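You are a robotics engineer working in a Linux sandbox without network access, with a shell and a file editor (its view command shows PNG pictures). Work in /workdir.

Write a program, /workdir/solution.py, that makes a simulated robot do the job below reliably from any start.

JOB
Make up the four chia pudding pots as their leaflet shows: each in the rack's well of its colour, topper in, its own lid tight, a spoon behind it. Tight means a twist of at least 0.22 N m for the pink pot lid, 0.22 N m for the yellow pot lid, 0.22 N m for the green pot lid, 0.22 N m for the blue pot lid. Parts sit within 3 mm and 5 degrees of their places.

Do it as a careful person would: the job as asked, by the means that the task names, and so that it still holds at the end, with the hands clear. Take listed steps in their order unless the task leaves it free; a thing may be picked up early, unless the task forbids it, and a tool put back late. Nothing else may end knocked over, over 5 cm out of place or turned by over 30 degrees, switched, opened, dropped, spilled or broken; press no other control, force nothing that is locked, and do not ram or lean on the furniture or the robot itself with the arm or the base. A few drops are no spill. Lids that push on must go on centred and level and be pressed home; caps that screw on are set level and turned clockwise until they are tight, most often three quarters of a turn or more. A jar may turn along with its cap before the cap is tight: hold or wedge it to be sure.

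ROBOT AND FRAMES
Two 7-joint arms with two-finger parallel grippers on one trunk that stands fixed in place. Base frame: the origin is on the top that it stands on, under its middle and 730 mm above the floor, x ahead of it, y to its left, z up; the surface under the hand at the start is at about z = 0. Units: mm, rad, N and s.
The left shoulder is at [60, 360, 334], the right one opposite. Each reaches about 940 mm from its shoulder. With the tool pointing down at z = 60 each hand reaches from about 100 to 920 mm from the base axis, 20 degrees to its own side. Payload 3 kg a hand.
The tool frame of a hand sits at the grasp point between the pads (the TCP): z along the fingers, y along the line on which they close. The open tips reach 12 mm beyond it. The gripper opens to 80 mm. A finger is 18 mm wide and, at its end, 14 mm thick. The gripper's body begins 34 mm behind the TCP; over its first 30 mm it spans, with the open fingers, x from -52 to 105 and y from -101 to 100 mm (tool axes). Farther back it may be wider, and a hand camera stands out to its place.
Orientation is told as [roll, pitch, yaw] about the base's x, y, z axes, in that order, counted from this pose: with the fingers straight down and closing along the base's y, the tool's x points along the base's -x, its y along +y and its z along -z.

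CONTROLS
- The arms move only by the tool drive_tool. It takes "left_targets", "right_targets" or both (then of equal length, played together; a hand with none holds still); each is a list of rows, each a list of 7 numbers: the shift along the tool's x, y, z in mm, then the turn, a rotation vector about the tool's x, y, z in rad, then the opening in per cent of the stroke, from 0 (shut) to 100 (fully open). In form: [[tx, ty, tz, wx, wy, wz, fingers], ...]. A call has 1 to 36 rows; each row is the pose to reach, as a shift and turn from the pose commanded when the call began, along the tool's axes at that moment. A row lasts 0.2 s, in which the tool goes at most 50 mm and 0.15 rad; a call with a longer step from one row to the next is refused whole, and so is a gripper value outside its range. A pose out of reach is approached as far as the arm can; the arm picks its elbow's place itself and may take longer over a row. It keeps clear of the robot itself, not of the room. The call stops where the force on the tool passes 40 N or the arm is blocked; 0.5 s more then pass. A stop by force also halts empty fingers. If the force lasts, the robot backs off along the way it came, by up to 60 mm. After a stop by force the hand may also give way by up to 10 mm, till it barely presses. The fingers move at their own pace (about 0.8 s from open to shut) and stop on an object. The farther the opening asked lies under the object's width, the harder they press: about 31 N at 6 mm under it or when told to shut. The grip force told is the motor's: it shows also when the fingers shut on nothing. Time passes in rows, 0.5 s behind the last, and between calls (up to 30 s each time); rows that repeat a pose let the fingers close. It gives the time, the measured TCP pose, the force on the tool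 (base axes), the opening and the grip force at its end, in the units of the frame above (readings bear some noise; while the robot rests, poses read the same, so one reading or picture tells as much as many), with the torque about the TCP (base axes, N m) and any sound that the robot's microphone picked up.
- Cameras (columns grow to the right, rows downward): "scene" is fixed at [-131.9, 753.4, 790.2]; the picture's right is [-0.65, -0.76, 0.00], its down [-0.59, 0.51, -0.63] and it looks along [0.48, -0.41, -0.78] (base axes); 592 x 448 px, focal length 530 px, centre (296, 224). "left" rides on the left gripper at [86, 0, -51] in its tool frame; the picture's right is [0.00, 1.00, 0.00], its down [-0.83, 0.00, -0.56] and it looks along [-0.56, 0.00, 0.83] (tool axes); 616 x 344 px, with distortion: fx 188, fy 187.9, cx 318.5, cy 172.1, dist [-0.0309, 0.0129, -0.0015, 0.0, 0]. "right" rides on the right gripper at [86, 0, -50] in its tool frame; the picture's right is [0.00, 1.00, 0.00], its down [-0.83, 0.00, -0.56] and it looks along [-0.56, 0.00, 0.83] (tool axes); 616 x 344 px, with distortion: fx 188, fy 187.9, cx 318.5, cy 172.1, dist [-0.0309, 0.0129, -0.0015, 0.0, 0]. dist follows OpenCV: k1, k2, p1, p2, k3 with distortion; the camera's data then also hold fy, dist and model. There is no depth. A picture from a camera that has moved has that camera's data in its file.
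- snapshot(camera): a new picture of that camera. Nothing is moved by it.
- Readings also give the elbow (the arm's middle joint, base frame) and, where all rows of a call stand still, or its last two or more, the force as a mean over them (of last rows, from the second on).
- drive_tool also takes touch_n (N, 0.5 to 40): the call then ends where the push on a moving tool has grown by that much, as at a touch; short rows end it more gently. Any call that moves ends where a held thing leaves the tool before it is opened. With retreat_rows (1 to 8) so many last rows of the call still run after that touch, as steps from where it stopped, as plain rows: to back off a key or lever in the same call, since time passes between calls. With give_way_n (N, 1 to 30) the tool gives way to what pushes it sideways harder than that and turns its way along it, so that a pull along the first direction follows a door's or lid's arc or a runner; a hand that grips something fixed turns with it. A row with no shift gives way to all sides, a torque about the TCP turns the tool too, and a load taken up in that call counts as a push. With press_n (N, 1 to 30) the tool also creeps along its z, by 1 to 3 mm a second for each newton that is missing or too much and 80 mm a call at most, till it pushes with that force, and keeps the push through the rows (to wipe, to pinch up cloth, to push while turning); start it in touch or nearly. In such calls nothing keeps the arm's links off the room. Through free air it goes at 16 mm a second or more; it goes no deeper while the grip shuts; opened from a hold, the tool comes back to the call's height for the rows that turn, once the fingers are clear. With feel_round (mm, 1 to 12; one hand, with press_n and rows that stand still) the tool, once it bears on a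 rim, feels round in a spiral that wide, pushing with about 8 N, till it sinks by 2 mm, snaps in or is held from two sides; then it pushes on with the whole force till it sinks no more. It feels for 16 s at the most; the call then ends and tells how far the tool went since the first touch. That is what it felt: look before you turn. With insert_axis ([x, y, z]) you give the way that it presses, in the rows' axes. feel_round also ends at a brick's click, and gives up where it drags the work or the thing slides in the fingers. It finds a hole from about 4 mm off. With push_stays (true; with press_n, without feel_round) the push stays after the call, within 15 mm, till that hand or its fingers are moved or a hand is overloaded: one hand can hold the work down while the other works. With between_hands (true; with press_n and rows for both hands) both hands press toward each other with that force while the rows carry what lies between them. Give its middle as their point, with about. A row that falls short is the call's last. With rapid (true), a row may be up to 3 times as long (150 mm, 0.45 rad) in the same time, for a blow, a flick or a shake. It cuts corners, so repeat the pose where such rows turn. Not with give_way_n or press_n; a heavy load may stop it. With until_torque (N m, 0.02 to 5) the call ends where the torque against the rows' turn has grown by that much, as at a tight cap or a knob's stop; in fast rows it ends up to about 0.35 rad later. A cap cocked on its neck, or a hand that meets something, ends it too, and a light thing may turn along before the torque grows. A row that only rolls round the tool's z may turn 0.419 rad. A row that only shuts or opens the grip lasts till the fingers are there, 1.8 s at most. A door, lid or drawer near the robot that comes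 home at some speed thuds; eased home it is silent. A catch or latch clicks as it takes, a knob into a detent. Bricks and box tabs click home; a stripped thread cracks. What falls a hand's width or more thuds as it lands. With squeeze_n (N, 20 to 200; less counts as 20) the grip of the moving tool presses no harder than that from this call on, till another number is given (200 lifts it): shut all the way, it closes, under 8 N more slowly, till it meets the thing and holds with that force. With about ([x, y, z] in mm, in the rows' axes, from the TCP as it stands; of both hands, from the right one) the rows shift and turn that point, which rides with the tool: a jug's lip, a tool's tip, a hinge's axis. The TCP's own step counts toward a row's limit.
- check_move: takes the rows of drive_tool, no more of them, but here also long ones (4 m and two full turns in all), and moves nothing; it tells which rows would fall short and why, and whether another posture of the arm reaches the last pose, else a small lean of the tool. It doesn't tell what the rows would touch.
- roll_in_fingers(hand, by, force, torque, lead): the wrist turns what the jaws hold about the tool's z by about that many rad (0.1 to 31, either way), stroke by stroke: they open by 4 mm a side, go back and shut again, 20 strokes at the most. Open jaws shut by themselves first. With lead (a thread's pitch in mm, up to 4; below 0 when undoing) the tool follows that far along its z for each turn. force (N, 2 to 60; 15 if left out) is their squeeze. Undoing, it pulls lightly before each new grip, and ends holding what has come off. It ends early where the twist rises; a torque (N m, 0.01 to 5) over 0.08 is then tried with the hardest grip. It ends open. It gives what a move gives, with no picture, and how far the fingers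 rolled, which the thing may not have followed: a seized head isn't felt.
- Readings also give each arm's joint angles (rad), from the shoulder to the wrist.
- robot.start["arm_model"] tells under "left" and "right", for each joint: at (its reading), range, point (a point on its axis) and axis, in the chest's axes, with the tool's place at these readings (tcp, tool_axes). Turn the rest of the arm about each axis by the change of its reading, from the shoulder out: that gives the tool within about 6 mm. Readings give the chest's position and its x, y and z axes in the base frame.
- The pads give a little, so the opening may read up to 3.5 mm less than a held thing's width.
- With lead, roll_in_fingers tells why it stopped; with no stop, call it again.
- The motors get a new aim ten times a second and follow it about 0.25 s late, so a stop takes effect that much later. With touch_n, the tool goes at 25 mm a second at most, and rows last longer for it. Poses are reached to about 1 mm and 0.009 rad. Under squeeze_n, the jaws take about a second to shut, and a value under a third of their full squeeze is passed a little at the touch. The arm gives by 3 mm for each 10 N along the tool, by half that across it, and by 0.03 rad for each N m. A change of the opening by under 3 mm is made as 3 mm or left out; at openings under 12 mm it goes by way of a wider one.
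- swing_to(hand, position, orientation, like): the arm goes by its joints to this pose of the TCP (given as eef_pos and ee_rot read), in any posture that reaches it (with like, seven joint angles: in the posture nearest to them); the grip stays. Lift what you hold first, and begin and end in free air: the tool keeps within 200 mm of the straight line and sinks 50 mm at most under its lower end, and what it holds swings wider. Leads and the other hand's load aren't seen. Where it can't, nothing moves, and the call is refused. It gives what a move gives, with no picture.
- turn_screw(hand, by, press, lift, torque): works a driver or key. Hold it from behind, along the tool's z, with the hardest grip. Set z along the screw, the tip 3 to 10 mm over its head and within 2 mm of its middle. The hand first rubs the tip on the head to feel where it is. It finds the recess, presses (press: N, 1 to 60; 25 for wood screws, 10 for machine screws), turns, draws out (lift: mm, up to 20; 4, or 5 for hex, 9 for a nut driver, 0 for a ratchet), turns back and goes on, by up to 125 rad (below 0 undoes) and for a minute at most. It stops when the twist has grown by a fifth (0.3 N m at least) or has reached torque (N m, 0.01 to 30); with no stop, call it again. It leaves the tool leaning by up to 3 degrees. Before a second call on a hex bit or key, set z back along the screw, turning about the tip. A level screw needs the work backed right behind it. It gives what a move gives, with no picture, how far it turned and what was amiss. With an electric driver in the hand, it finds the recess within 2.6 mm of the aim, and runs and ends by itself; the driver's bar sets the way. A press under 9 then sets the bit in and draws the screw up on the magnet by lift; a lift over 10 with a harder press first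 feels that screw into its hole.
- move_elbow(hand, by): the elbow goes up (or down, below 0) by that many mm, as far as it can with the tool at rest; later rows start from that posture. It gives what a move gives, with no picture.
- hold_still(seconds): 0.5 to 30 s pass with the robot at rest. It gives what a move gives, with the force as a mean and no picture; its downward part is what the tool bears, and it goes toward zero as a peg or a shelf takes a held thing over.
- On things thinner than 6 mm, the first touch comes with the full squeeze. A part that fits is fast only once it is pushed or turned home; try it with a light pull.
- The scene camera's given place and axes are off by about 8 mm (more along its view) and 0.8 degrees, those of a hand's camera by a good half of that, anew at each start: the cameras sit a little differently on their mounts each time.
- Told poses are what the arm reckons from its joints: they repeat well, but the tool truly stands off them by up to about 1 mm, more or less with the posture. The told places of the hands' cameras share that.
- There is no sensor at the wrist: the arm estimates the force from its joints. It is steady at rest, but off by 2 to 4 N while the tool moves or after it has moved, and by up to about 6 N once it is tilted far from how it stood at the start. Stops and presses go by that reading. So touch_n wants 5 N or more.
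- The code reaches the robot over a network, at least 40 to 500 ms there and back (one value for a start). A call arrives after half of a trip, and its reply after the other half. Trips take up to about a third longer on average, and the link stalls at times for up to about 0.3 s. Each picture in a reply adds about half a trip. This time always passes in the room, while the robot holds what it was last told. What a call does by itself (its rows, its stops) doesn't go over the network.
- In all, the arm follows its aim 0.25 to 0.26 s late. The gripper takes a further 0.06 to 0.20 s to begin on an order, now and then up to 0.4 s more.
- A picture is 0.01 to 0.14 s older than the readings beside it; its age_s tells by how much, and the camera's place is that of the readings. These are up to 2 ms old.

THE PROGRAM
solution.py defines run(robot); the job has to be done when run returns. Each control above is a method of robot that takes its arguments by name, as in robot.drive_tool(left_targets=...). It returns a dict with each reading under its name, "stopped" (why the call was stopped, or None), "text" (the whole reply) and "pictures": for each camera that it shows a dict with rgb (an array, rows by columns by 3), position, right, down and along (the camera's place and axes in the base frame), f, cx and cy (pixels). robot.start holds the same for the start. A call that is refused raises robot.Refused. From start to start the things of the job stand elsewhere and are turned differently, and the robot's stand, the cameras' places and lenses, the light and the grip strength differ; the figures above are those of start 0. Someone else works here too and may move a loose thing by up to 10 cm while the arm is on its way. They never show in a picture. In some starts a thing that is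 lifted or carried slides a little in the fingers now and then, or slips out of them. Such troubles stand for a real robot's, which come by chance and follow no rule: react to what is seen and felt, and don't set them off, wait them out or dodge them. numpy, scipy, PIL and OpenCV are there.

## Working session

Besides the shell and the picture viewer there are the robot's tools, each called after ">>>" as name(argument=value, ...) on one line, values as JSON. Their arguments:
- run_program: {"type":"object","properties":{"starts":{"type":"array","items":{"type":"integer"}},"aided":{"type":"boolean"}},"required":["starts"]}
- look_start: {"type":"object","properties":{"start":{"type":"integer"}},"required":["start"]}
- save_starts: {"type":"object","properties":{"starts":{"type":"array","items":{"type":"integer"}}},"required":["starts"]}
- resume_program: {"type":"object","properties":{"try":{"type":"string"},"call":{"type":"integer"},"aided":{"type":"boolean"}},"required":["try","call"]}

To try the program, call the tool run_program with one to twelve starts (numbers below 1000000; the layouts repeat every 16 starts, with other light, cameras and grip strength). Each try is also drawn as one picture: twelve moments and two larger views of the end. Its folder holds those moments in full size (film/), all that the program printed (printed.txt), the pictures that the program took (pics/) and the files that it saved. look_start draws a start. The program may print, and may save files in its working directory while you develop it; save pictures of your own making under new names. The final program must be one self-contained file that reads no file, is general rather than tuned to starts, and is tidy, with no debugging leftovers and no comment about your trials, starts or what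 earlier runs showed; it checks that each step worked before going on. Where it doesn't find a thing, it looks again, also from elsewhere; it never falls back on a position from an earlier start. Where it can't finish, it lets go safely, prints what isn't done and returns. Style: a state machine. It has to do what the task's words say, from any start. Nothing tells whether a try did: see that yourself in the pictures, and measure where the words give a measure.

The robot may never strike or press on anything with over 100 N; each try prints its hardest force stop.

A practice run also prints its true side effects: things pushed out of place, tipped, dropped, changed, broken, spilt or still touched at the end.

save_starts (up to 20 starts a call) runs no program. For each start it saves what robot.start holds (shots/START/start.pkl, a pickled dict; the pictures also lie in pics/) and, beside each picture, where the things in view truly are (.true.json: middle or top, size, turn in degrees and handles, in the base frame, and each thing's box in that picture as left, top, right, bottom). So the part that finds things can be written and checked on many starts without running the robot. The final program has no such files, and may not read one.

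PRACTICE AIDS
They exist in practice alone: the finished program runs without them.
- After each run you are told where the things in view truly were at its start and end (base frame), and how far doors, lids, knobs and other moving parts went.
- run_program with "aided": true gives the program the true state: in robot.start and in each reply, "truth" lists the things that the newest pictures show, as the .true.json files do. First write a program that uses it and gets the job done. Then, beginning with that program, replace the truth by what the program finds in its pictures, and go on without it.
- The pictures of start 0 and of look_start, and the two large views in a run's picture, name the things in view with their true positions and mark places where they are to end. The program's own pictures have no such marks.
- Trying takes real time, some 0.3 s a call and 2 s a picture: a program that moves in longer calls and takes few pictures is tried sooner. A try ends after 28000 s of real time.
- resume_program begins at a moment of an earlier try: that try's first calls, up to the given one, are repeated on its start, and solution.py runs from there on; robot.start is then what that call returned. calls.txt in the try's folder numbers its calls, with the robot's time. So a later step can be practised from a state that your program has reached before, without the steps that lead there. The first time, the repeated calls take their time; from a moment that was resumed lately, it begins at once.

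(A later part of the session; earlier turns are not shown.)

```bash
cd /workdir && cat src/e_room.py
```

```text
# ---------------------------------------------------------------------------------------------
# The room, and poses of the hand in it
# ---------------------------------------------------------------------------------------------

VOXEL, VOXEL_ORIGIN, VOXEL_COUNTS = 10.0, vec(-100, -600, 5), (95, 150, 40)
CLUTTER_TOP = 180.0
YAWS = np.radians(np.arange(0, 360, 10))
LEANS = np.radians([0, 8, 16, 24, 32, 40, 48])
HEIGHTS = (130, 160, 190, 220, 250, 280)
DETOURS = (0, 90, 180)
LIFT, HOVER, ABOVE = 30.0, 65.0, 45.0
SPOON_LEAN, SPOON_GRIP = rad(36), 57.5


def box_points(*spans):
    """Points on the faces of a box, given by its spans along x, y and z."""
    ticks = [np.linspace(low, high, math.ceil((high - low) / 13) + 1) for low, high in spans]
    grid = np.stack(np.meshgrid(*ticks, indexing="ij"), -1)
    on_face = np.ones(grid.shape[:3], bool)
    on_face[1:-1, 1:-1, 1:-1] = False
    return grid[on_face]


HAND_BODY = np.vstack([box_points((-20, 20), (-101, 101), (-108, -35)), box_points((-52, -30), (-17, 17), (-82, -46)),
                       box_points((75, 113), (-15, 15), (-83, -50)), box_points((20, 75), (-12, 12), (-100, -72)),
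                       *(46 * spokes(16) + z * UP for z in range(-240, -114, 25))])
FINGER = np.array([(x, y, z) for x in (-10, 0, 10) for joint in FINGER_PARTS for y, z in joint + ((22, -14),)])


def hand_points(opening):
    finger = FINGER + (0, opening / 2, 0)
    return np.vstack([HAND_BODY, finger, finger * (1, -1, 1)])


def tip_drop(lean):
    """How far the lowest corner of a fingertip lies under the TCP."""
    return 12 * math.cos(lean) + 9 * abs(math.sin(lean))


class Room:
    """What stands on the table: the robot's own bases, the things of the job, and other clutter."""

    def __init__(self, arms):
        self.rack, self.comb, self.parts = Rack(), Comb(), []
        self.kit = [*(Lid(f"{colour} lid", colour) for colour in COLOURS),
                    *(Pot(f"{colour} pot", colour) for colour in COLOURS),
                    *(Topper(f"{TOPPING[colour]} topper", TOPPING[colour]) for colour in COLOURS)]
        self.bases = [Block(np.zeros(3), 1000, 60)]
        for arm in arms:
            self.bases += [Block(at_height(arm.shoulder, 0), top, radius) for top, radius in ((100, 75), (400, 60))]
        self.clutter = np.full(VOXEL_COUNTS, 100.0)

    def blocks(self, ignore=()):
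        shapes = (shape for shape in (self.rack, self.comb, *self.parts) if shape not in ignore)
        return self.bases + [block for shape in shapes for block in shape.blocks()]

    def carve(self, pictures):
        """Take as clutter all room that no picture sees through to the bare table."""
        voxels = VOXEL_ORIGIN + VOXEL * np.moveaxis(np.indices(VOXEL_COUNTS), 0, -1)
        low = voxels[:, :, :int(CLUTTER_TOP / VOXEL)]
        free = np.zeros(low.shape[:3], bool)
        for picture in pictures:
            table = cv2.erode(picture.shade("brown") * picture.clear, np.ones((2, 2)))
            free |= look_up(table, picture.project(low)) > 0.5
        taken = np.zeros(VOXEL_COUNTS, bool)
        taken[:, :, :low.shape[2]] = np.logical_and.accumulate(~free, axis=2)
        for block in self.blocks():
            taken[block.distance(voxels[:, :, 0]) < 25] = False
        self.clutter = VOXEL * (ndimage.distance_transform_edt(~taken) - 0.5)

    def from_clutter(self, points):
        cells = np.moveaxis((points - VOXEL_ORIGIN) / VOXEL, -1, 0)
        return ndimage.map_coordinates(self.clutter, cells, order=1, mode="nearest")

    def clearance(self, points, ignore=()):
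        """The least distance from some points to what is known to stand about."""
        points = points.reshape(-1, 3)
        middle = points.mean(0)
        extent = np.linalg.norm(points - middle, axis=1).max()
        near = [block for block in self.blocks(ignore) if block.distance(middle) < extent + 30]
        return min([30.0, points[:, 2].min() + 8] + [block.distance(points).min() for block in near])

    def cost(self, arm, places, axes, opening, ignore=(), least_margin=2):
        """How awkward it is for a hand to pass through some places in one orientation."""
        margin = min(arm.margin(place, axes) for place in places)
        if margin < least_margin:
            return math.inf
        cloud = np.array(places)[:, None] + hand_points(opening) @ axes.T
        free = self.clearance(cloud, ignore)
        if free < 1.5:
            return math.inf
        crowding = np.maximum(12 - self.from_clutter(cloud), 0)
        return (0.2 * max(0.0, 30 - margin) + 0.25 * max(0.0, 14 - free) ** 2
                + 0.5 * crowding.max() + 2 * math.sqrt(crowding.sum() / 12))

    def route(self, arm, start, point, yaw, lean, load, detour):
        """Poses that bring a hand, and what it carries, over all that stands in the way."""
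        body = hand_points(arm.opening)[::2]
        if load is not None:
            body = np.vstack([body, load.points()])
        things = [block for block in self.blocks([load and load.part]) if block.top < HEIGHTS[-1]]
        for height in HEIGHTS:
            up, across, down = arm.arc(start, point, yaw, lean, height, detour)
            clouds = (place + body @ axes.T for place, axes in across)
            if all(self.from_clutter(cloud).min() > 12 and min(b.distance(cloud).min() for b in things) > 20
                   for cloud in clouds):
                break
        return up + across + down

    def way_to(self, arm, point, yaw, lean, load=None, before=(), after=()):
        """A route that the arm can follow between some poses before and after it, or None."""
        for detour in DETOURS:
            way = self.route(arm, before[-1] if before else arm.pose, point, yaw, lean, load, detour)
            if arm.can_follow([*before, *way, *after]):
                return way
        return None


@dataclass
class Load:
    """A part in a hand, and its pose in the tool's axes."""
    part: Part
    place: np.ndarray
    axes: np.ndarray

    @classmethod
    def of(cls, part, tool_place, tool_axes):
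        return cls(part, tool_axes.T @ (part.place - tool_place), tool_axes.T @ part.axes)

    @property
    def lean(self):
        """The hand's lean at which the part is upright."""
        return math.atan2(self.axes[0, 2], -self.axes[2, 2])

    def points(self):
        return self.place + self.part.body() @ self.axes.T

    def tool_pose(self, foot, yaw):
        axes = attitude(yaw, self.lean)
        return foot - axes @ self.place, axes


@dataclass
class Grip:
    """A way to take a part."""
    cost: float
    arm: Arm
    part: Part
    yaw: float
    lean: float

    @property
    def axes(self):
        return attitude(self.yaw, self.lean)

    @property
    def opening(self):
        return min(self.part.width + 19, FULL_OPENING)

    def places(self):
        """The TCP's places on the way in: where it hovers, over the part, and round it."""
        if isinstance(self.part, Spoon):
            point = self.part.point(SPOON_GRIP * UP) + 1.2 * UP
        else:
            point = self.part.place + (self.part.tips + tip_drop(self.lean)) * UP
        return [point + LIFT * UP - HOVER * self.axes[:, 2], point + LIFT * UP, point]

    def load(self):
        return Load.of(self.part, self.places()[-1], self.axes)

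    def lookout(self):
        """Where the hand waits to look: a leaning camera sees a pot's band only from the side."""
        aside = 80 if isinstance(self.part, Pot) and self.lean > 0 else 0
        return self.places()[0] + aside * self.axes[:, 1]


def seat_yaws(room, arm, load, colour):
    """The costs of the yaws at which a load can be lowered to its seat in the rack, least first."""
    part, options = load.part, []
    seat = room.rack.point(room.rack.seat(part, colour))
    ignore = [part] + ([] if isinstance(part, Spoon) else room.rack.contents[colour])
    for yaw in YAWS:
        point, axes = load.tool_pose(seat, yaw)
        places = [point + up * UP for up in (0, 20, part.entry - part.seat + ABOVE)]
        options.append((room.cost(arm, places, axes, part.width + 12, ignore) + abs(arm.swivel(point, yaw)), yaw))
    return sorted(option for option in options if option[0] < math.inf)


def grips_for(room, arms, part, colour):
    """The grips by which a part can be taken and then put in its place, best first."""
    leans, yaws, ignore, grips = LEANS, YAWS, [part], []
    if isinstance(part, Spoon):
        leans, yaws, ignore = [SPOON_LEAN], [math.atan2(part.axes[1, 2], part.axes[0, 2])], [part, room.comb]
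    for lean, arm in ((lean, arm) for lean in leans for arm in arms):
        if len(grips) > 3 and 20 * lean > grips[3].cost:
            break
        takes = [Grip(20 * lean, arm, part, yaw, lean) for yaw in yaws]
        for grip in takes:
            grip.cost += room.cost(arm, [grip.lookout(), *grip.places()], grip.axes, grip.opening, ignore)
            grip.cost += abs(arm.swivel(part.place, grip.yaw))
        takes = sorted((grip for grip in takes if grip.cost < math.inf), key=lambda grip: grip.cost)[:12:3]
        seats = takes and seat_yaws(room, arm, takes[0].load(), colour)
        for grip in takes if seats else []:
            grip.cost += seats[0][0]
            grips.append(grip)
        grips.sort(key=lambda grip: grip.cost)
    return grips


@dataclass
class Sweep:
    """The yaws, from first to last, through which a hand can turn about a point's vertical."""
    arm: Arm
    lean: float
    first: float
    last: float

    @property
    def span(self):
        return abs(self.first - self.last)

    def poses(self, point):
        return [(point, attitude(yaw, self.lean)) for yaw in np.linspace(self.first, self.last, 9)]


def sweeps_for(room, arms, tips, opening, ignore, leans):
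    """The free clockwise sweeps of fingers whose tips are at a place, and parts of those."""
    sweeps = []
    for lean, arm in ((lean, arm) for lean in leans for arm in arms):
        point = tips + tip_drop(lean) * UP
        yaws = arm.bearing(point) + arm.outward * np.arange(*ROLL_RANGE, rad(5))
        places = [point + up * UP for up in (0, 20, ABOVE)]
        free = [room.cost(arm, places, attitude(yaw, lean), opening, ignore, 6) < 40 for yaw in yaws]
        for run in ndimage.find_objects(ndimage.label(free)[0]):
            low, high = yaws[run].min(), yaws[run].max()
            sweeps += [Sweep(arm, lean, high - (high - low) * early, low + (high - low) * late)
                       for early, late in ((0, 0), (0.15, 0.15), (0.5, 0), (0, 0.5), (0.35, 0.35))]
    return [sweep for sweep in sweeps if sweep.span > rad(25)]
```

```bash
cd /workdir && cat src/f_job.py
```

```text
# ---------------------------------------------------------------------------------------------
# Looking about
# ---------------------------------------------------------------------------------------------

LOOKING_DOWN = rad(34)
SURVEY_VIEWS = (("right", 390, -130), ("right", 390, 130), ("left", 390, 520), ("left", 390, 260))
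SPARE_VIEWS = (("left", 500, 390), ("left", 330, 680), ("right", 500, 0), ("right", 450, -330))
TABLE_MIDDLE, TABLE_HALF = vec(330, 170), vec(320, 620)
FOUND, STILL_THERE = 0.42, 0.4


class Crew:
    """The two arms in the room: one works while the other is parked, and both look for things."""

    def __init__(self, robot):
        self.arms = {side: Arm(robot, side) for side in ("right", "left")}
        self.room = Room(self.arms.values())
        self.parked = set()
        self.worker = self.load = None

    def travel(self, arm, point, yaw, lean):
        way = self.room.way_to(arm, point, yaw, lean, self.load)
        if way is None and self.load is None:
            arm.swing_home()
            way = self.room.way_to(arm, point, yaw, lean)
        if way is None:
            raise Trouble(f"the {arm.side} arm finds no way")
        arm.travel(way)

    def park(self, arm):
        if arm not in self.parked:
            self.travel(arm, arm.home, arm.bearing(arm.home), 0)
            self.parked.add(arm)

    def make_way_for(self, arm):
        for other in self.arms.values():
            if other is not arm:
                self.park(other)
        self.parked.discard(arm)
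        self.worker = arm

    def go(self, arm, point, yaw, lean):
        self.make_way_for(arm)
        self.travel(arm, point, yaw, lean)

    def view_from(self, side, x, y):
        arm = self.arms[side]
        self.go(arm, vec(x, y, 340), 0, LOOKING_DOWN)
        return arm.camera.snap()

    def views_of(self, place, height=270.0):
        """Two pictures of the table round a place, from either side of it."""
        arm = min(self.arms.values(), key=lambda a: abs(a.radius(place) - 400) + 150 * (a in self.parked))
        yaw, pictures = arm.bearing(place), []
        arm.opening = FULL_OPENING
        for side in (-1, 1):
            point = at_height(place + rot_z(yaw) @ vec(70, 60 * side, 0), height)
            self.go(arm, arm.within_reach(point, attitude(yaw, LOOKING_DOWN)), yaw, LOOKING_DOWN)
            pictures.append(arm.camera.snap())
        return pictures

    def calibrate(self, arm, pictures):
        """Learn a camera's error and colour cast from the rack, seen from three sides."""
        rack, camera = self.room.rack, arm.camera
        for swivel in np.radians([-90, 0, 90]) - arm.outward * rad(25):
            options = []
            for along, lean in ((along, rad(lean)) for along in range(-130, 131, 20) for lean in (10, 20, 30)):
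                point = rack.point(vec(20, along, 180))
                yaw = arm.bearing(point) + swivel
                merit = min(arm.margin(point, attitude(yaw, lean)), 25) - 0.1 * abs(along) - 6 * lean
                options.append((merit, tuple(point), yaw, lean))
            _, point, yaw, lean = max(options)
            self.go(arm, vec(*point), yaw, lean)
            pictures.append(camera.snap())
        own = [picture for picture in pictures if picture.camera is camera]
        fit = fit_shape(rack.outline, own, rack.place, rack.axes, rack.spread, (10, 8, 6, 4, 3, 2, 2), calibrate=True)
        if not fit.holds(0.5):
            raise Trouble(f"the {arm.side} camera does not show the rack where it was found")
        camera.error = fit.camera_error
        rack.take(fit)
        rail = rack.point(np.array([(HOLE_X, y + dy, RAIL_TOP) for y in (-86, 0, 86) for dy in range(-25, 26, 2)]))
        camera.cast += np.median(np.vstack([picture.sample(picture.chroma(), rail) for picture in own]), 0)
        for picture in own:
            picture.renew()

    def find(self, shape, pictures, centre=TABLE_MIDDLE, half_size=TABLE_HALF, least=FOUND):
        """Look for a thing that stands on the table, and take its pose. Tells whether it was found."""
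        others = self.room.blocks([shape]) if isinstance(shape, Part) else []
        fits = []
        for place, axes in search(shape, pictures, centre, half_size, count=10 if others else 2):
            if all(block.distance(place + UP) > shape.radius - 8 for block in others if block.top > 1):
                fits.append(fit_shape(shape.outline, pictures, place, axes, shape.spread, (6, 4, 2.5, 2)))
        fits = [fit for fit in fits if fit.holds(least, 40) and shape.matches(pictures, fit.place)]
        if fits:
            shape.take(max(fits, key=lambda fit: fit.support * fit.count ** 0.25))
        return bool(fits)

    def confirm(self, shape, pictures):
        """Refine a thing's pose. Tells whether it still is about where it was."""
        fit = fit_shape(shape.outline, pictures, shape.place, shape.axes, shape.spread, (8, 5, 3, 2))
        there = fit.holds(STILL_THERE) and shape.matches(pictures, fit.place)
        if there:
            shape.take(fit)
        return there

    def find_rack(self, pictures, spare):
        rack = self.room.rack
        while not any(self.find(rack, [picture], least=0.4) for picture in pictures[::-1]):
            if not spare:
                raise Trouble("the rack is nowhere to be seen")
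            pictures.append(self.view_from(*spare.pop(0)))
        for side in ("left", "right"):
            if not self.arms[side].camera.error.any():
                self.calibrate(self.arms[side], pictures)
        self.confirm(rack, pictures)

    def survey(self):
        """Find the rack and all that is not in it yet, from further places if need be."""
        room, spare = self.room, list(SPARE_VIEWS)
        pictures = [self.view_from(*view) for view in SURVEY_VIEWS]
        self.find_rack(pictures, spare)
        room.parts = room.rack.inside()
        wanted = [room.comb] + [part for part in room.kit if part not in room.parts]
        while True:
            for shape in list(wanted):
                if self.find(shape, pictures):
                    wanted.remove(shape)
                    room.parts += [shape] if isinstance(shape, Part) else shape.spoons
            if not wanted or not spare:
                break
            pictures += [self.view_from(*spare.pop(0)) for _ in spare[:2]]
        room.carve(pictures)


# ---------------------------------------------------------------------------------------------
# The job
# ---------------------------------------------------------------------------------------------

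class State(Enum):
    SURVEY = auto()
    CHOOSE = auto()
    FETCH = auto()
    INSERT = auto()
    TIGHTEN = auto()
    TURN = auto()
    RECOVER = auto()
    FINISH = auto()
    END = auto()


@dataclass
class Step:
    """One thing to do for the pot of one colour. Stages are taken in the leaflet's order."""
    stage: int
    state: State
    shape: type
    colour: str
    text: str
    done: bool = False
    tries: int = 0


RECIPE = ((0, State.FETCH, Pot, "{} pot in its well"), (1, State.FETCH, Topper, "topper in the {} pot"),
          (2, State.FETCH, Lid, "{} lid on"), (2, State.TIGHTEN, Lid, "{} lid tight"),
          (3, State.FETCH, Spoon, "spoon behind the {} pot"), (3, State.TURN, Spoon, "spoon facing the {} pot"))
MOST_TRIES = 5
LIGHT_PUSH, FIRM_PUSH = 10.0, 30.0
TIGHT_TWIST, THREAD_TURN, THREAD_DEPTH, LONGEST_STROKE = 0.3, rad(450), 5.0, rad(240)
BOWL_TIPS, BOWL_OPENING = 101.5, 22.0
PECKS = ((0, 0), (1.4, 0), (-1.4, 0), (2.8, 0), (-2.8, 0), (0.7, 1.3), (-0.7, -1.3), (-0.7, 1.3), (0.7, -1.3),
         (4.2, 0), (-4.2, 0))


class Job(Crew):
    def __init__(self, robot):
        super().__init__(robot)
        self.refused = robot.Refused
        self.steps = [Step(stage, state, shape, colour, text.format(colour))
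                      for colour in COLOURS for stage, state, shape, text in RECIPE]
        self.step = self.grip = self.carried = None
        self.surveys = 0

    def run(self):
        states = {State.SURVEY: self.look_round, State.CHOOSE: self.choose, State.FETCH: self.fetch,
                  State.INSERT: self.insert, State.TIGHTEN: self.tighten, State.TURN: self.turn,
                  State.RECOVER: self.recover, State.FINISH: self.finish}
        state = State.SURVEY
        while state is not State.END:
            try:
                state = states[state]()
            except (Trouble, self.refused) as trouble:
                print(f"{self.step.text if self.step else 'Looking round'}: {trouble}")
                after = {State.SURVEY: State.SURVEY, State.RECOVER: State.FINISH, State.FINISH: State.END}
                state = after.get(state, State.RECOVER)

    def look_round(self):
        self.surveys += 1
        if self.surveys > 12:
            return State.FINISH
        self.survey()
        return State.CHOOSE

    def choose(self):
        """Take up the earliest open step; a pot whose step has been given up is left as it is."""
        upcoming = [next((s for s in self.steps if s.colour == colour and not s.done), None) for colour in COLOURS]
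        upcoming = [step for step in upcoming if step and step.tries < MOST_TRIES]
        if not upcoming:
            return State.FINISH
        self.step = min(upcoming, key=lambda step: (step.stage, step.tries, step.state is State.FETCH))
        self.step.tries += 1
        self.carried = None
        return self.step.state

    # -- Taking a part ------------------------------------------------------------------------

    def loose_parts(self):
        return [part for part in self.room.parts if part not in self.room.rack.inside()]

    def way_to_seat(self, arm, load, before=()):
        """The yaw at which a hand can lower a load to its seat and the route there, or None."""
        rack, part = self.room.rack, load.part
        seat = rack.point(rack.seat(part, self.step.colour))
        for _, yaw in seat_yaws(self.room, arm, load, self.step.colour)[:12:2]:
            over, _ = load.tool_pose(at_height(seat, part.entry + ABOVE), yaw)
            way = self.room.way_to(arm, over, yaw, load.lean, load, before, [load.tool_pose(seat - 4 * UP, yaw)])
            if way:
                return yaw, way
        return None

    def approach(self):
        """Bring a hand to where it can take the step's part and carry it to its place."""
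        step = self.step
        parts = [part for part in self.loose_parts() if isinstance(part, step.shape)
                 and part.kind in (step.colour, TOPPING[step.colour], "spoon")]
        grips = [grip for part in parts for grip in grips_for(self.room, self.arms.values(), part, step.colour)]
        for grip in sorted(grips, key=lambda g: g.cost + 2 * (g.arm in self.parked))[:16]:
            arm, poses = grip.arm, [(place, grip.axes) for place in grip.places()]
            self.make_way_for(arm)
            arm.opening = FULL_OPENING
            way = self.room.way_to(arm, grip.lookout(), grip.yaw, grip.lean, after=poses)
            if way:
                arm.travel(way)
                if self.way_to_seat(arm, grip.load(), poses + poses[::-1]):
                    return grip
        raise Trouble("no hand can take it" if parts else "the part has not been found")

    def fetch(self):
        grip = self.grip = self.approach()
        arm, part = grip.arm, grip.part
        picture = arm.camera.snap()
        if not self.confirm(self.room.comb if isinstance(part, Spoon) else part, [picture]):
            raise Trouble(f"the {part.name} is not where it was")
        if isinstance(part, Spoon):
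            if not self.confirm(part, [picture]):
                self.room.comb.spoons.remove(part)
                raise Trouble("the spoon is not in its slot")
            grip.yaw = math.atan2(part.axes[1, 2], part.axes[0, 2])
        hover, over, around = grip.places()
        arm.opening = grip.opening
        arm.move([(hover, grip.axes), (over, grip.axes)])
        if arm.feel_to(around, grip.axes) and arm.place[2] > around[2] + 2:
            raise Trouble(f"the fingers met something beside the {part.name}")
        arm.set_opening(0)
        if abs(arm.width - part.width) > 3:
            raise Trouble(f"the fingers closed to {arm.width:.0f} mm instead of on the {part.name}")
        self.load, self.carried = Load.of(part, arm.place, arm.axes), part
        arm.move([(over, grip.axes), (hover, grip.axes)])
        self.check_load()
        return State.INSERT

    def holding(self):
        return self.load is not None and abs(self.grip.arm.width - self.load.part.width) < 4

    def check_load(self):
        if not self.holding():
            raise Trouble(f"the {self.load.part.name} has left the fingers")

    # -- Putting it in place ------------------------------------------------------------------

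    def measure_load(self, picture):
        """See how the part lies in the fingers by now."""
        load = self.load
        place, axes = picture.tool_place + picture.tool_axes @ load.place, picture.tool_axes @ load.axes
        yaw, _ = yaw_and_lean(picture.tool_axes)
        fits = []
        for sunk in (0, 4, 8, 12):
            fits.append(fit_shape(load.part.outline, [picture], place - sunk * UP, axes, load.part.play, (8, 5, 3, 2), yaw))
            if fits[-1].holds(0.7):
                break
        fit = max(fits, key=lambda f: f.count)
        if fit.holds(0.3):
            load.place = picture.tool_axes.T @ (fit.place - picture.tool_place)
            load.axes = picture.tool_axes.T @ fit.axes
        picture.hide(picture.tool_place + load.points() @ picture.tool_axes.T)

    def measure_seat(self, picture, seat):
        """Where a point of the rack is, by the edges round it; None if the rack is not there."""
        rack = self.room.rack
        whole = fit_shape(rack.outline, [picture], rack.place, rack.axes, vec(4, 4, 1, 0, 0, 0.01), (8, 5, 3, 2))
        if not whole.holds(0.25, 40):
            return None
        rack.take(whole)
        near = fit_shape(rack.outline_round(seat, 100), [picture], whole.place, whole.axes, vec(1, 1, 1, 0, 0, 0), (2, 2))
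        return near.place + near.axes @ seat

    def aim(self):
        """Bring the load over its seat and look. Gives the seat's place and the hand's yaw."""
        arm, load, rack, colour = self.grip.arm, self.load, self.room.rack, self.step.colour
        seat = rack.seat(load.part, colour)
        for _ in range(4):
            found = self.way_to_seat(arm, load)
            if not found:
                raise Trouble(f"the hand cannot bring the {load.part.name} to its place")
            (yaw, way), lean = found, load.lean
            arm.travel(way)
            self.check_load()
            picture = arm.camera.snap()
            self.measure_load(picture)
            foot = self.measure_seat(picture, seat)
            if foot is None:
                if not self.find(rack, [picture], rack.place, vec(120, 120), 0.25):
                    raise Trouble("the rack is not where it was")
            elif norm((load.tool_pose(foot, yaw)[0] - arm.place)[:2]) < 8 and abs(load.lean - lean) < rad(4):
                return foot, yaw
        raise Trouble(f"the {load.part.name} does not keep still in the fingers")

    def short_of(self, foot):
        arm = self.grip.arm
        return (arm.place + arm.axes @ self.load.place - foot)[2]

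    def lower_round_part(self, foot, yaw):
        arm, part = self.grip.arm, self.load.part
        point, axes = self.load.tool_pose(foot, yaw)
        arm.settle_at(point + (part.entry - part.seat + 5) * UP, axes)
        arm.feel_to(point - 4 * UP, axes)
        for _ in range(3):
            self.check_load()
            if self.short_of(foot) < part.tolerance:
                return True
            arm.stay(2, feel_round=3, **arm.pressing(LIGHT_PUSH))
            arm.ease_off()
        return self.short_of(foot) < part.tolerance

    def lower_spoon(self, foot, yaw):
        arm, part = self.grip.arm, self.load.part
        for ahead, aside in PECKS:
            point, axes = self.load.tool_pose(foot + rot_z(yaw) @ vec(ahead, aside, 0), yaw)
            arm.settle_at(point + (part.entry - part.seat + 4) * UP, axes)
            arm.feel_to(point, axes, 5)
            self.check_load()
            if self.short_of(foot) < part.tolerance:
                return True
            arm.move_to(arm.place + 4 * UP)
        return False

    def insert(self):
        arm, part, rack = self.grip.arm, self.load.part, self.room.rack
        lower = self.lower_spoon if isinstance(part, Spoon) else self.lower_round_part
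        for _ in range(3):
            if lower(*self.aim()):
                break
            arm.move_to(arm.place + ABOVE * UP)
        else:
            raise Trouble(f"the {part.name} does not go in")
        self.put_in_rack(part, arm.axes @ self.load.axes)
        self.let_go()
        if not self.seen_in_place([arm.camera.snap()], part):
            raise Trouble(f"the {part.name} does not sit in its place")
        self.step.done = True
        return State.CHOOSE

    def put_in_rack(self, part, axes):
        rack = self.room.rack
        part.place, part.axes = rack.point(rack.seat(part, self.step.colour)), np.eye(3)
        if isinstance(part, Spoon):
            part.stand(at_height(part.place, Pot.seat), axes)
            if part in self.room.comb.spoons:
                self.room.comb.spoons.remove(part)
        rack.contents[self.step.colour].append(part)

    def let_go(self):
        arm, part = self.grip.arm, self.load.part
        self.load = None
        arm.set_opening(part.width + (27 if isinstance(part, Spoon) else 12))
        away = arm.place - 45 * arm.axes[:, 2] if isinstance(part, Spoon) else arm.place + 20 * UP
        arm.move([(away, arm.axes), (away + 35 * UP, arm.axes)])

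    def look_at(self, pictures, part):
        """How a part in the rack sits, or None if it is not there."""
        spread = vec(2, 2, 4, 0.03, 0.03, 0)
        fit = fit_shape(part.outline, pictures, part.place, part.axes, spread, (8, 5, 3, 2))
        return fit if fit.holds(0.3) and part.matches(pictures, fit.place) else None

    def seen_in_place(self, pictures, part):
        fit = self.look_at(pictures, part)
        return fit is not None and norm(fit.place - part.place) < 6 and fit.tilt < rad(6)

    # -- Turning a part in its place ------------------------------------------------------------

    def hover_for(self, sweeps, tips, opening):
        """Bring a hand over some fingertips' place, for the first of some sweeps that it can make."""
        for sweep in sweeps[:20]:
            arm, point = sweep.arm, tips + tip_drop(sweep.lean) * UP
            self.make_way_for(arm)
            arm.opening = opening
            way = self.room.way_to(arm, point + ABOVE * UP, sweep.first, sweep.lean, after=sweep.poses(point))
            if way:
                arm.travel(way)
                return sweep
        raise Trouble("no hand can turn it")

    def close_on(self, sweep, tips, part, width):
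        arm, point, axes = sweep.arm, tips + tip_drop(sweep.lean) * UP, attitude(sweep.first, sweep.lean)
        if arm.place[2] > point[2] + 30:
            arm.settle_at(point + 28 * UP, axes)
            if arm.feel_to(point, axes) and arm.place[2] > point[2] + 2:
                raise Trouble(f"the fingers met something beside the {part.name}")
        arm.set_opening(0)
        if abs(arm.width - width) > 3:
            raise Trouble(f"the fingers closed to {arm.width:.0f} mm instead of on the {part.name}")

    def tighten(self):
        """Screw a lid down stroke by stroke. A firm push keeps the pot from turning along."""
        room, inside = self.room, self.room.rack.contents[self.step.colour]
        lid, opening = inside[-1], Lid.width + 12
        sweeps = sweeps_for(room, self.arms.values(), lid.place + (Lid.tips - 2) * UP, opening, inside, LEANS[:5])
        sweeps.sort(key=lambda s: 4 * s.lean + 0.5 * (s.arm in self.parked) - min(s.span, math.pi))
        sweep = self.hover_for(sweeps, lid.place + Lid.tips * UP, opening)
        arm = sweep.arm
        fit = self.look_at([arm.camera.snap()], lid)
        if fit is None:
            raise Trouble(f"the {lid.name} is not on its pot")
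        lid.place = at_height(fit.place, lid.place[2])
        total, tight = 0.0, False
        while not tight and total < 2.5 * THREAD_TURN:
            self.close_on(sweep, lid.place + Lid.tips * UP, lid, Lid.width)
            push = FIRM_PUSH if total else LIGHT_PUSH
            arm.stay(6, **arm.pressing(push))
            turned, tight = arm.spin(-min(sweep.span, LONGEST_STROKE), until_torque=TIGHT_TWIST, **arm.pressing(push))
            total -= turned
            lid.place[2] = max(lid.place[2] + THREAD_DEPTH * turned / THREAD_TURN, Lid.seat - THREAD_DEPTH)
            arm.ease_off()
            arm.set_opening(opening)
            point = lid.place + (Lid.tips + tip_drop(sweep.lean)) * UP
            if not tight:
                arm.move(Sweep(arm, sweep.lean, sweep.first + turned, sweep.first).poses(point))
        arm.move_to(arm.place + ABOVE * UP)
        fit = self.look_at([arm.camera.snap()], lid)
        if not tight or fit is None or fit.place[2] > Lid.seat - THREAD_DEPTH / 2:
            raise Trouble(f"the {lid.name} has not come down tight")
        self.step.done = True
        return State.CHOOSE

    def turn(self):
        """Take a standing spoon by the faces of its bowl and turn its hollow toward the pot."""
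        room, rack, colour = self.room, self.room.rack, self.step.colour
        spoon = rack.contents[colour][-1]
        for _ in range(3):
            if abs(wrap(rack.yaw - spoon.yaw)) < rad(2):
                self.step.done = True
                return State.CHOOSE
            tips, turns = at_height(spoon.place, BOWL_TIPS), []
            for free in sweeps_for(room, self.arms.values(), tips, BOWL_OPENING, rack.contents[colour], [0.0]):
                firsts = spoon.yaw + math.pi * (np.arange(-4, 4) + 0.5)
                for first in firsts[(firsts <= free.first) & (firsts >= free.last)]:
                    for wanted in (rack.yaw - spoon.yaw) % math.tau - vec(0, math.tau):
                        last = np.clip(first + wanted, free.last, free.first)
                        cost = 10 * abs(first + wanted - last) + abs(wanted) + (free.arm in self.parked)
                        turns.append((cost, Sweep(free.arm, 0.0, first, last)))
            sweep = self.hover_for([sweep for _, sweep in sorted(turns, key=lambda t: t[0])], tips, BOWL_OPENING)
            arm = sweep.arm
            picture = arm.camera.snap()
            hole = self.measure_seat(picture, rack.hole(colour))
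            if hole is None or self.look_at([picture], spoon) is None:
                raise Trouble("the spoon is not in its hole")
            self.close_on(sweep, at_height(hole, BOWL_TIPS), spoon, 5.0)
            arm.move(sweep.poses(at_height(hole, arm.place[2])))
            spoon.axes = rot_z(sweep.last - sweep.first) @ spoon.axes
            arm.set_opening(BOWL_OPENING)
            arm.move_to(arm.place + ABOVE * UP)
            if not self.seen_in_place([arm.camera.snap()], spoon):
                raise Trouble("the spoon does not stand in its hole")
        raise Trouble("the spoon could not be turned far enough")

    # -- When something has gone wrong, and the end ---------------------------------------------

    def put_back(self):
        """Take the load back to where it came from."""
        grip, load = self.grip, self.load
        hover, over, around = grip.places()
        lean = grip.lean if isinstance(load.part, Spoon) else load.lean
        self.travel(grip.arm, hover, grip.yaw, lean)
        grip.arm.move_to(over)
        grip.arm.feel_to(around - 5 * UP, attitude(grip.yaw, lean))
        self.let_go()

    def free_hand(self):
        arm = self.worker
        arm.ease_off()
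        if self.holding():
            self.put_back()
        else:
            self.load = None
            arm.set_opening(min(arm.width + 12, FULL_OPENING) if arm.opening == 0 else arm.opening)
            arm.move_to(arm.within_reach(arm.place + ABOVE * UP, arm.axes))

    def check_seat(self):
        """See whether the step's part is in its place after all, or no longer is."""
        step, rack = self.step, self.room.rack
        inside = rack.contents[step.colour]
        placing = next(s for s in self.steps if (s.colour, s.shape, s.state) == (step.colour, step.shape, State.FETCH))
        if inside and isinstance(inside[-1], step.shape):
            part = inside[-1]
        elif self.carried is not None:
            part = self.carried
            self.put_in_rack(part, self.worker.axes)
        else:
            return
        placing.done = self.seen_in_place(self.views_of(part.place), part)
        if not placing.done:
            inside.remove(part)

    def recover(self):
        self.free_hand()
        self.check_seat()
        return State.SURVEY

    def finish(self):
        left = [step.text for step in self.steps if not step.done]
        print("Not done: " + "; ".join(left) if left else "All four pots are made up.")
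        for arm in self.arms.values():
            self.park(arm)
        return State.END


def run(robot):
    Job(robot).run()
```

```bash
cd /workdir && cat src/d_shapes.py
```

```text
# ---------------------------------------------------------------------------------------------
# The things of the job. A shape's origin is the middle of its foot.
# ---------------------------------------------------------------------------------------------

COLOURS = ("pink", "yellow", "green", "blue")
TOPPING = {"pink": "strawberry", "yellow": "granola", "green": "strawberry", "blue": "granola"}

RACK_DEPTH, RACK_LENGTH, DECK_TOP, RAIL_TOP, RAIL_FRONT = 102.0, 340.0, 20.0, 40.0, 31.0
WELL_X, WELL_PITCH, WELL_RADIUS, WELL_FLOOR = -15.0, 86.0, 27.2, 5.2
HOLE_X, HOLE_RADIUS = 41.0, 4.1
POT_RADIUS, POT_HEIGHT, BAND_FOOT, BAND_TOP = 27.1, 78.0, 29.3, 51.4
TOPPER_RADIUS, TOPPER_HEIGHT, TOPPER_RIM, TOPPING_TOP = 26.0, 25.5, 25.2, 18.0
LID_RADIUS, LID_HEIGHT, LID_TOP_RADIUS, LID_WINDOW = 29.45, 27.5, 28.65, 21.65
COMB_LENGTH, COMB_FLOOR, RIDGE_X, RIDGE_TOP, RIDGE_WIDTH = 180.0, 3.5, 30.7, 20.0, 6.0
SPOON_LENGTH, HANDLE_RADIUS, BOWL_LENGTH, BOWL_WIDTH = 119.0, 3.5, 36.5, 24.0
SPOON_PITCH, SPOON_FOOT, SPOON_REST = 46.0, -43.5, 19.5


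def spokes(count):
    angles = (np.arange(count) + 0.5) * math.tau / count
    return np.stack([np.cos(angles), np.sin(angles), np.zeros(count)], -1)


def circle(centre, radius, inward, cue, count=72):
    """A level circle whose cue lies 'inside', 'outside', 'above' or 'below' it."""
    out = spokes(count)
    sides = {"inside": -out, "outside": out, "above": out * 0 + UP, "below": out * 0 - UP}
    return Edge(centre + radius * out, np.cross(UP, out), sides[inward], cue)


def segment(start, end, inward, cue, spacing=3.0):
    count = max(2, int(norm(end - start) / spacing))
    points = start + np.linspace(0.06, 0.94, count)[:, None] * (end - start)
    return Edge(points, np.tile(unit(end - start), (count, 1)), np.tile(inward, (count, 1)), cue)


def facing(edge, eye):
    """For a circle about the z axis: the cosine at which the wall under each point faces the eye."""
    sight = (eye - edge.points)[:, :2]
    out = edge.points[:, :2] / np.linalg.norm(edge.points[:, :2], axis=1, keepdims=True)
    return (sight * out).sum(1) / np.linalg.norm(sight, axis=1)


def flanks(radius, foot, top, eye, cue):
    """The two lines that bound a cylinder about the z axis, as the eye sees it."""
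    away = norm(eye[:2])
    if away < radius + 0.25 * abs(eye[2] - top):
        return []
    outs = [heading(math.atan2(eye[1], eye[0]) + side * math.acos(radius / away)) for side in (-1, 1)]
    return [segment(radius * out + foot * UP, radius * out + top * UP, -out, cue, 1.5) for out in outs]


def block_outline(front, back, half_length, top, eye, cue, sides):
    """A block's outline against the table: the foot of each side in view, else its top edge."""
    edges = []
    walls = {"f": (vec(front, -half_length, 0), vec(front, half_length, 0), vec(-1, 0, 0)),
             "b": (vec(back, -half_length, 0), vec(back, half_length, 0), vec(1, 0, 0)),
             "l": (vec(front, half_length, 0), vec(back, half_length, 0), vec(0, 1, 0)),
             "r": (vec(front, -half_length, 0), vec(back, -half_length, 0), vec(0, -1, 0))}
    for start, end, out in (walls[side] for side in sides):
        beyond = (eye - start) @ out / max(eye[2], 1)
        if beyond > 0.25:
            edges.append(segment(start, end, UP, cue, 4))
        elif beyond < -0.02:
            edges.append(segment(start + top * UP, end + top * UP, -out, cue, 4))
    return edges


def from_rectangle(x, y, depth, length):
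    return np.maximum(np.abs(x) - depth / 2, np.abs(y) - length / 2)


@dataclass
class Block:
    """Room that is taken, from the table up to a top: a rectangle, grown by a radius."""
    place: np.ndarray
    top: float
    radius: float = 0.0
    half: tuple = (0.0, 0.0)
    yaw: float = 0.0

    def distance(self, points):
        over = np.abs((points - self.place) @ rot_z(self.yaw)[:, :2]) - self.half
        beside = np.linalg.norm(np.maximum(over, 0), axis=-1) + np.minimum(over.max(-1), 0) - self.radius
        above = points[..., 2] - self.top
        return np.hypot(np.maximum(beside, 0), np.maximum(above, 0)) + np.minimum(np.maximum(beside, above), 0)


class Shape:
    """A thing with a pose.

    outline(eye) gives its edges as seen from a point in its own frame. template(x, y) gives, for
    the coarse search, (cue, height, distance outside the area that shows the cue at that height).
    """
    turns, radius = (0.0,), 0.0
    spread = vec(4, 4, 0, 0, 0, 0)

    def __init__(self, name):
        self.name, self.place, self.axes = name, np.zeros(3), np.eye(3)

    @property
    def yaw(self):
        return math.atan2(self.axes[1, 0], self.axes[0, 0])

    def point(self, local):
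        return self.place + local @ self.axes.T

    def take(self, fit):
        self.place, self.axes = fit.place, fit.axes

    def matches(self, pictures, place):
        """Whether what has this shape's outline at a place is also of its kind."""
        return True


class Part(Shape):
    """A thing to be put in place.

    It reads a width between the pads and is held with the fingertips so far over its foot. On the
    way down its foot is guided from the height of entry on, and comes to rest at that of its seat.
    """
    height = width = tips = entry = seat = 0.0
    tolerance = 2.5
    play = vec(3, 1.5, 3, 0, 0.04, 0)

    def __init__(self, name, kind):
        super().__init__(name)
        self.kind = kind

    def body(self):
        """Points on its surface, in its own frame."""
        return np.vstack([self.radius * spokes(20) + z * UP for z in (0, self.height / 2, self.height)])

    def blocks(self):
        return [Block(self.place, self.place[2] + self.height, self.radius)]


class Pot(Part):
    radius, height, width = POT_RADIUS, POT_HEIGHT, 53.5
    tips, entry, seat = 50.0, DECK_TOP, 6.0

    def outline(self, eye):
        arcs = [circle(BAND_FOOT * UP, POT_RADIUS, "above", self.kind, 96),
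                circle(BAND_TOP * UP, POT_RADIUS, "below", self.kind, 96)]
        return [arc.where(facing(arc, eye) > 0.25) for arc in arcs]

    def template(self, x, y):
        outside = np.hypot(x, y) - POT_RADIUS
        return [(self.kind, BAND_FOOT, outside), (self.kind, BAND_TOP, -outside)]


class Topper(Part):
    radius, height, width = TOPPER_RADIUS, TOPPER_HEIGHT, 50.5
    tips, entry, seat = 14.0, 84.0, 71.3

    def outline(self, eye):
        return [circle(TOPPER_HEIGHT * UP, TOPPER_RIM, "inside", "ridge")]

    def matches(self, pictures, place):
        points = place + np.vstack([radius * spokes(12) for radius in (5, 10)]) + TOPPING_TOP * UP
        red, brown = (np.concatenate([p.sample(p.shade(cue), points) for p in pictures]) for cue in ("red", "brown"))
        return len(red) > 0 and (red if self.kind == "strawberry" else brown).mean() > 0.5

    def template(self, x, y):
        return [("light", TOPPER_HEIGHT, np.abs(np.hypot(x, y) - TOPPER_RIM) - 2)]


class Lid(Part):
    radius, height, width = LID_RADIUS, LID_HEIGHT, 58.4
    tips, entry, seat, tolerance = 6.0, 97.0, 77.0, 4.0

    def outline(self, eye):
        foot = circle(0 * UP, LID_RADIUS, "above", self.kind)
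        top = circle(LID_HEIGHT * UP, LID_TOP_RADIUS, "inside", self.kind)
        return [foot.where(facing(foot, eye) > 0.15), top.where(facing(top, eye) < -0.1),
                circle(LID_HEIGHT * UP, LID_WINDOW, "outside", self.kind, 48),
                *flanks(LID_RADIUS, 0, LID_HEIGHT - 2, eye, self.kind)]

    def template(self, x, y):
        r = np.hypot(x, y)
        return [(self.kind, 0.0, r - LID_RADIUS), (self.kind, LID_HEIGHT, r - LID_TOP_RADIUS),
                (self.kind, LID_HEIGHT, LID_WINDOW - r)]


class Spoon(Part):
    """Its z runs from the handle's end to the bowl, and its hollow faces its -x."""
    radius, height, width = BOWL_WIDTH / 2, SPOON_LENGTH, 6.9
    entry, seat, tolerance = RAIL_TOP, 29.0, 4.0
    spread, play = vec(2, 2, 0, 0, 0, 0), vec(0.2, 1.5, 2, 0.02, 0, 0)

    def __init__(self, slot):
        super().__init__("spoon", "spoon")
        self.slot = slot

    def stand(self, foot, axes):
        self.slot, self.place, self.axes = None, foot, rot_z(math.atan2(axes[1, 0], axes[0, 0]))

    def outline(self, eye):
        bowl = spokes(40)
        out = np.stack([0 * bowl[:, 0], bowl[:, 1], bowl[:, 0]], -1)
        size = vec(0, BOWL_WIDTH, BOWL_LENGTH) / 2
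        rim = Edge((SPOON_LENGTH - size[2]) * UP + out * size, np.cross(vec(1, 0, 0), out) * size / 15, -out, "any")
        end = circle(0 * UP, HANDLE_RADIUS, "above", "any", 24)
        return [*flanks(HANDLE_RADIUS, 2, SPOON_LENGTH - BOWL_LENGTH - 4, eye, "any"), rim.where(bowl[:, 0] > -0.8),
                end.where(facing(end, eye) * np.sign(eye[2]) > 0.6)]

    def body(self):
        return np.array([(0, y, z) for z in np.linspace(0, SPOON_LENGTH, 13) for y in (-4, 4)])

    def blocks(self):
        return [Block(point, point[2] + 4, self.radius if z > SPOON_LENGTH - BOWL_LENGTH else HANDLE_RADIUS)
                for z in np.linspace(4, SPOON_LENGTH - 8, 8) for point in [self.point(z * UP)]]


class Rack(Shape):
    """Its x points from the wells to the spoons' rail, its y to the pink end."""
    turns = np.radians(np.arange(-30, 31, 3))
    spread = vec(8, 8, 0, 0, 0, 0.03)

    def __init__(self):
        super().__init__("rack")
        self.contents = {colour: [] for colour in COLOURS}

    @staticmethod
    def well(colour):
        return vec(WELL_X, WELL_PITCH * (1.5 - COLOURS.index(colour)), WELL_FLOOR)

    def inside(self):
        return sum(self.contents.values(), [])

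    def hole(self, colour):
        return vec(HOLE_X, self.well(colour)[1], RAIL_TOP)

    def seat(self, part, colour):
        """Where a part's foot comes to rest, in the rack's frame."""
        return at_height(self.hole(colour) if isinstance(part, Spoon) else self.well(colour), part.seat)

    def take(self, fit):
        inside = [(part, self.axes.T @ (part.place - self.place), self.axes.T @ part.axes) for part in self.inside()]
        self.place, self.axes = at_height(fit.place, 0), fit.axes
        for part, place, axes in inside:
            part.place, part.axes = self.point(place), self.axes @ axes

    def outline_round(self, focus, radius):
        """The outline function of a part of the rack only."""
        def outline(eye):
            return [edge.where(np.linalg.norm((edge.points - focus)[:, :2], axis=1) < radius)
                    for edge in self.outline(eye)]
        return outline

    def outline(self, eye):
        edges = block_outline(-RACK_DEPTH / 2, RAIL_FRONT, RACK_LENGTH / 2, DECK_TOP, eye, "white", "flr")
        edges += block_outline(RAIL_FRONT, RACK_DEPTH / 2, RACK_LENGTH / 2, RAIL_TOP, eye, "white", "blr")
        edges += [circle(self.hole(colour), HOLE_RADIUS, "outside", "white", 16) for colour in COLOURS]
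        for colour in (c for c in COLOURS if not self.contents[c]):
            middle = self.well(colour)
            for z, other in ((DECK_TOP, WELL_FLOOR), (WELL_FLOOR, DECK_TOP)):
                ring = circle(at_height(middle, z), WELL_RADIUS, "inside", colour, 48)
                passing = ring.points + (eye - ring.points) * (other - z) / (eye[2] - z)
                edges.append(ring.where(np.linalg.norm((passing - middle)[:, :2], axis=1) < WELL_RADIUS - 1.5))
        for colour, parts in self.contents.items():
            for part in parts[:2 if len(parts) == 2 else 1]:
                seat = self.seat(part, colour)
                edges += [edge.moved(seat) for edge in part.outline(eye - seat)]
        return edges

    def template(self, x, y):
        parts = [("grey", DECK_TOP, from_rectangle(x, y, RACK_DEPTH, RACK_LENGTH))]
        for colour in COLOURS:
            z = WELL_FLOOR + BAND_FOOT if self.contents[colour] else (WELL_FLOOR + DECK_TOP) / 2
            parts.append((colour, z, np.hypot(x - WELL_X, y - self.well(colour)[1]) - WELL_RADIUS + 2))
        return parts

    def blocks(self):
        rail = (RACK_DEPTH / 2 - RAIL_FRONT) / 2
        return [Block(self.place, DECK_TOP, 0, (RACK_DEPTH / 2, RACK_LENGTH / 2), self.yaw),
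                Block(self.point(vec(RAIL_FRONT + rail, 0, 0)), RAIL_TOP, 0, (rail, RACK_LENGTH / 2), self.yaw)]


class Comb(Shape):
    """The spoons lie across its two ridges, their bowls toward its x."""
    turns = np.radians(np.arange(-45, 46, 3))
    spread = vec(6, 6, 0, 0, 0, 0.05)

    def __init__(self):
        super().__init__("spoon comb")
        self.spoons = [Spoon(slot) for slot in range(4)]

    def take(self, fit):
        super().take(fit)
        for spoon in self.spoons:
            spoon.place = self.point(vec(SPOON_FOOT, SPOON_PITCH * (1.5 - spoon.slot), SPOON_REST))
            spoon.axes = self.axes @ rot_y(math.pi / 2)

    @staticmethod
    def from_handles(y):
        return np.abs(np.abs(np.abs(y) - SPOON_PITCH) - SPOON_PITCH / 2) - HANDLE_RADIUS

    def outline(self, eye):
        edges = block_outline(RIDGE_WIDTH - RIDGE_X, RIDGE_X - RIDGE_WIDTH, COMB_LENGTH / 2, COMB_FLOOR, eye, "slate", "lr")
        for middle in (-RIDGE_X, RIDGE_X):
            for side in (-1, 1):
                x = middle + side * RIDGE_WIDTH / 2
                edge = segment(vec(x, -COMB_LENGTH / 2, RIDGE_TOP), vec(x, COMB_LENGTH / 2, RIDGE_TOP), vec(-side, 0, 0), "white")
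                edges.append(edge.where(self.from_handles(edge.points[:, 1]) > 5))
        return edges

    def template(self, x, y):
        return [("slate", RIDGE_TOP / 2, from_rectangle(x, y, 2 * RIDGE_X + RIDGE_WIDTH, COMB_LENGTH)),
                ("brown", SPOON_REST, np.where(np.abs(x) < RIDGE_X, self.from_handles(y), np.inf))]

    def blocks(self):
        return [Block(self.point(vec(side * RIDGE_X, 0, 0)), RIDGE_TOP, 0,
                      (RIDGE_WIDTH / 2, COMB_LENGTH / 2), self.yaw) for side in (-1, 1)]
```

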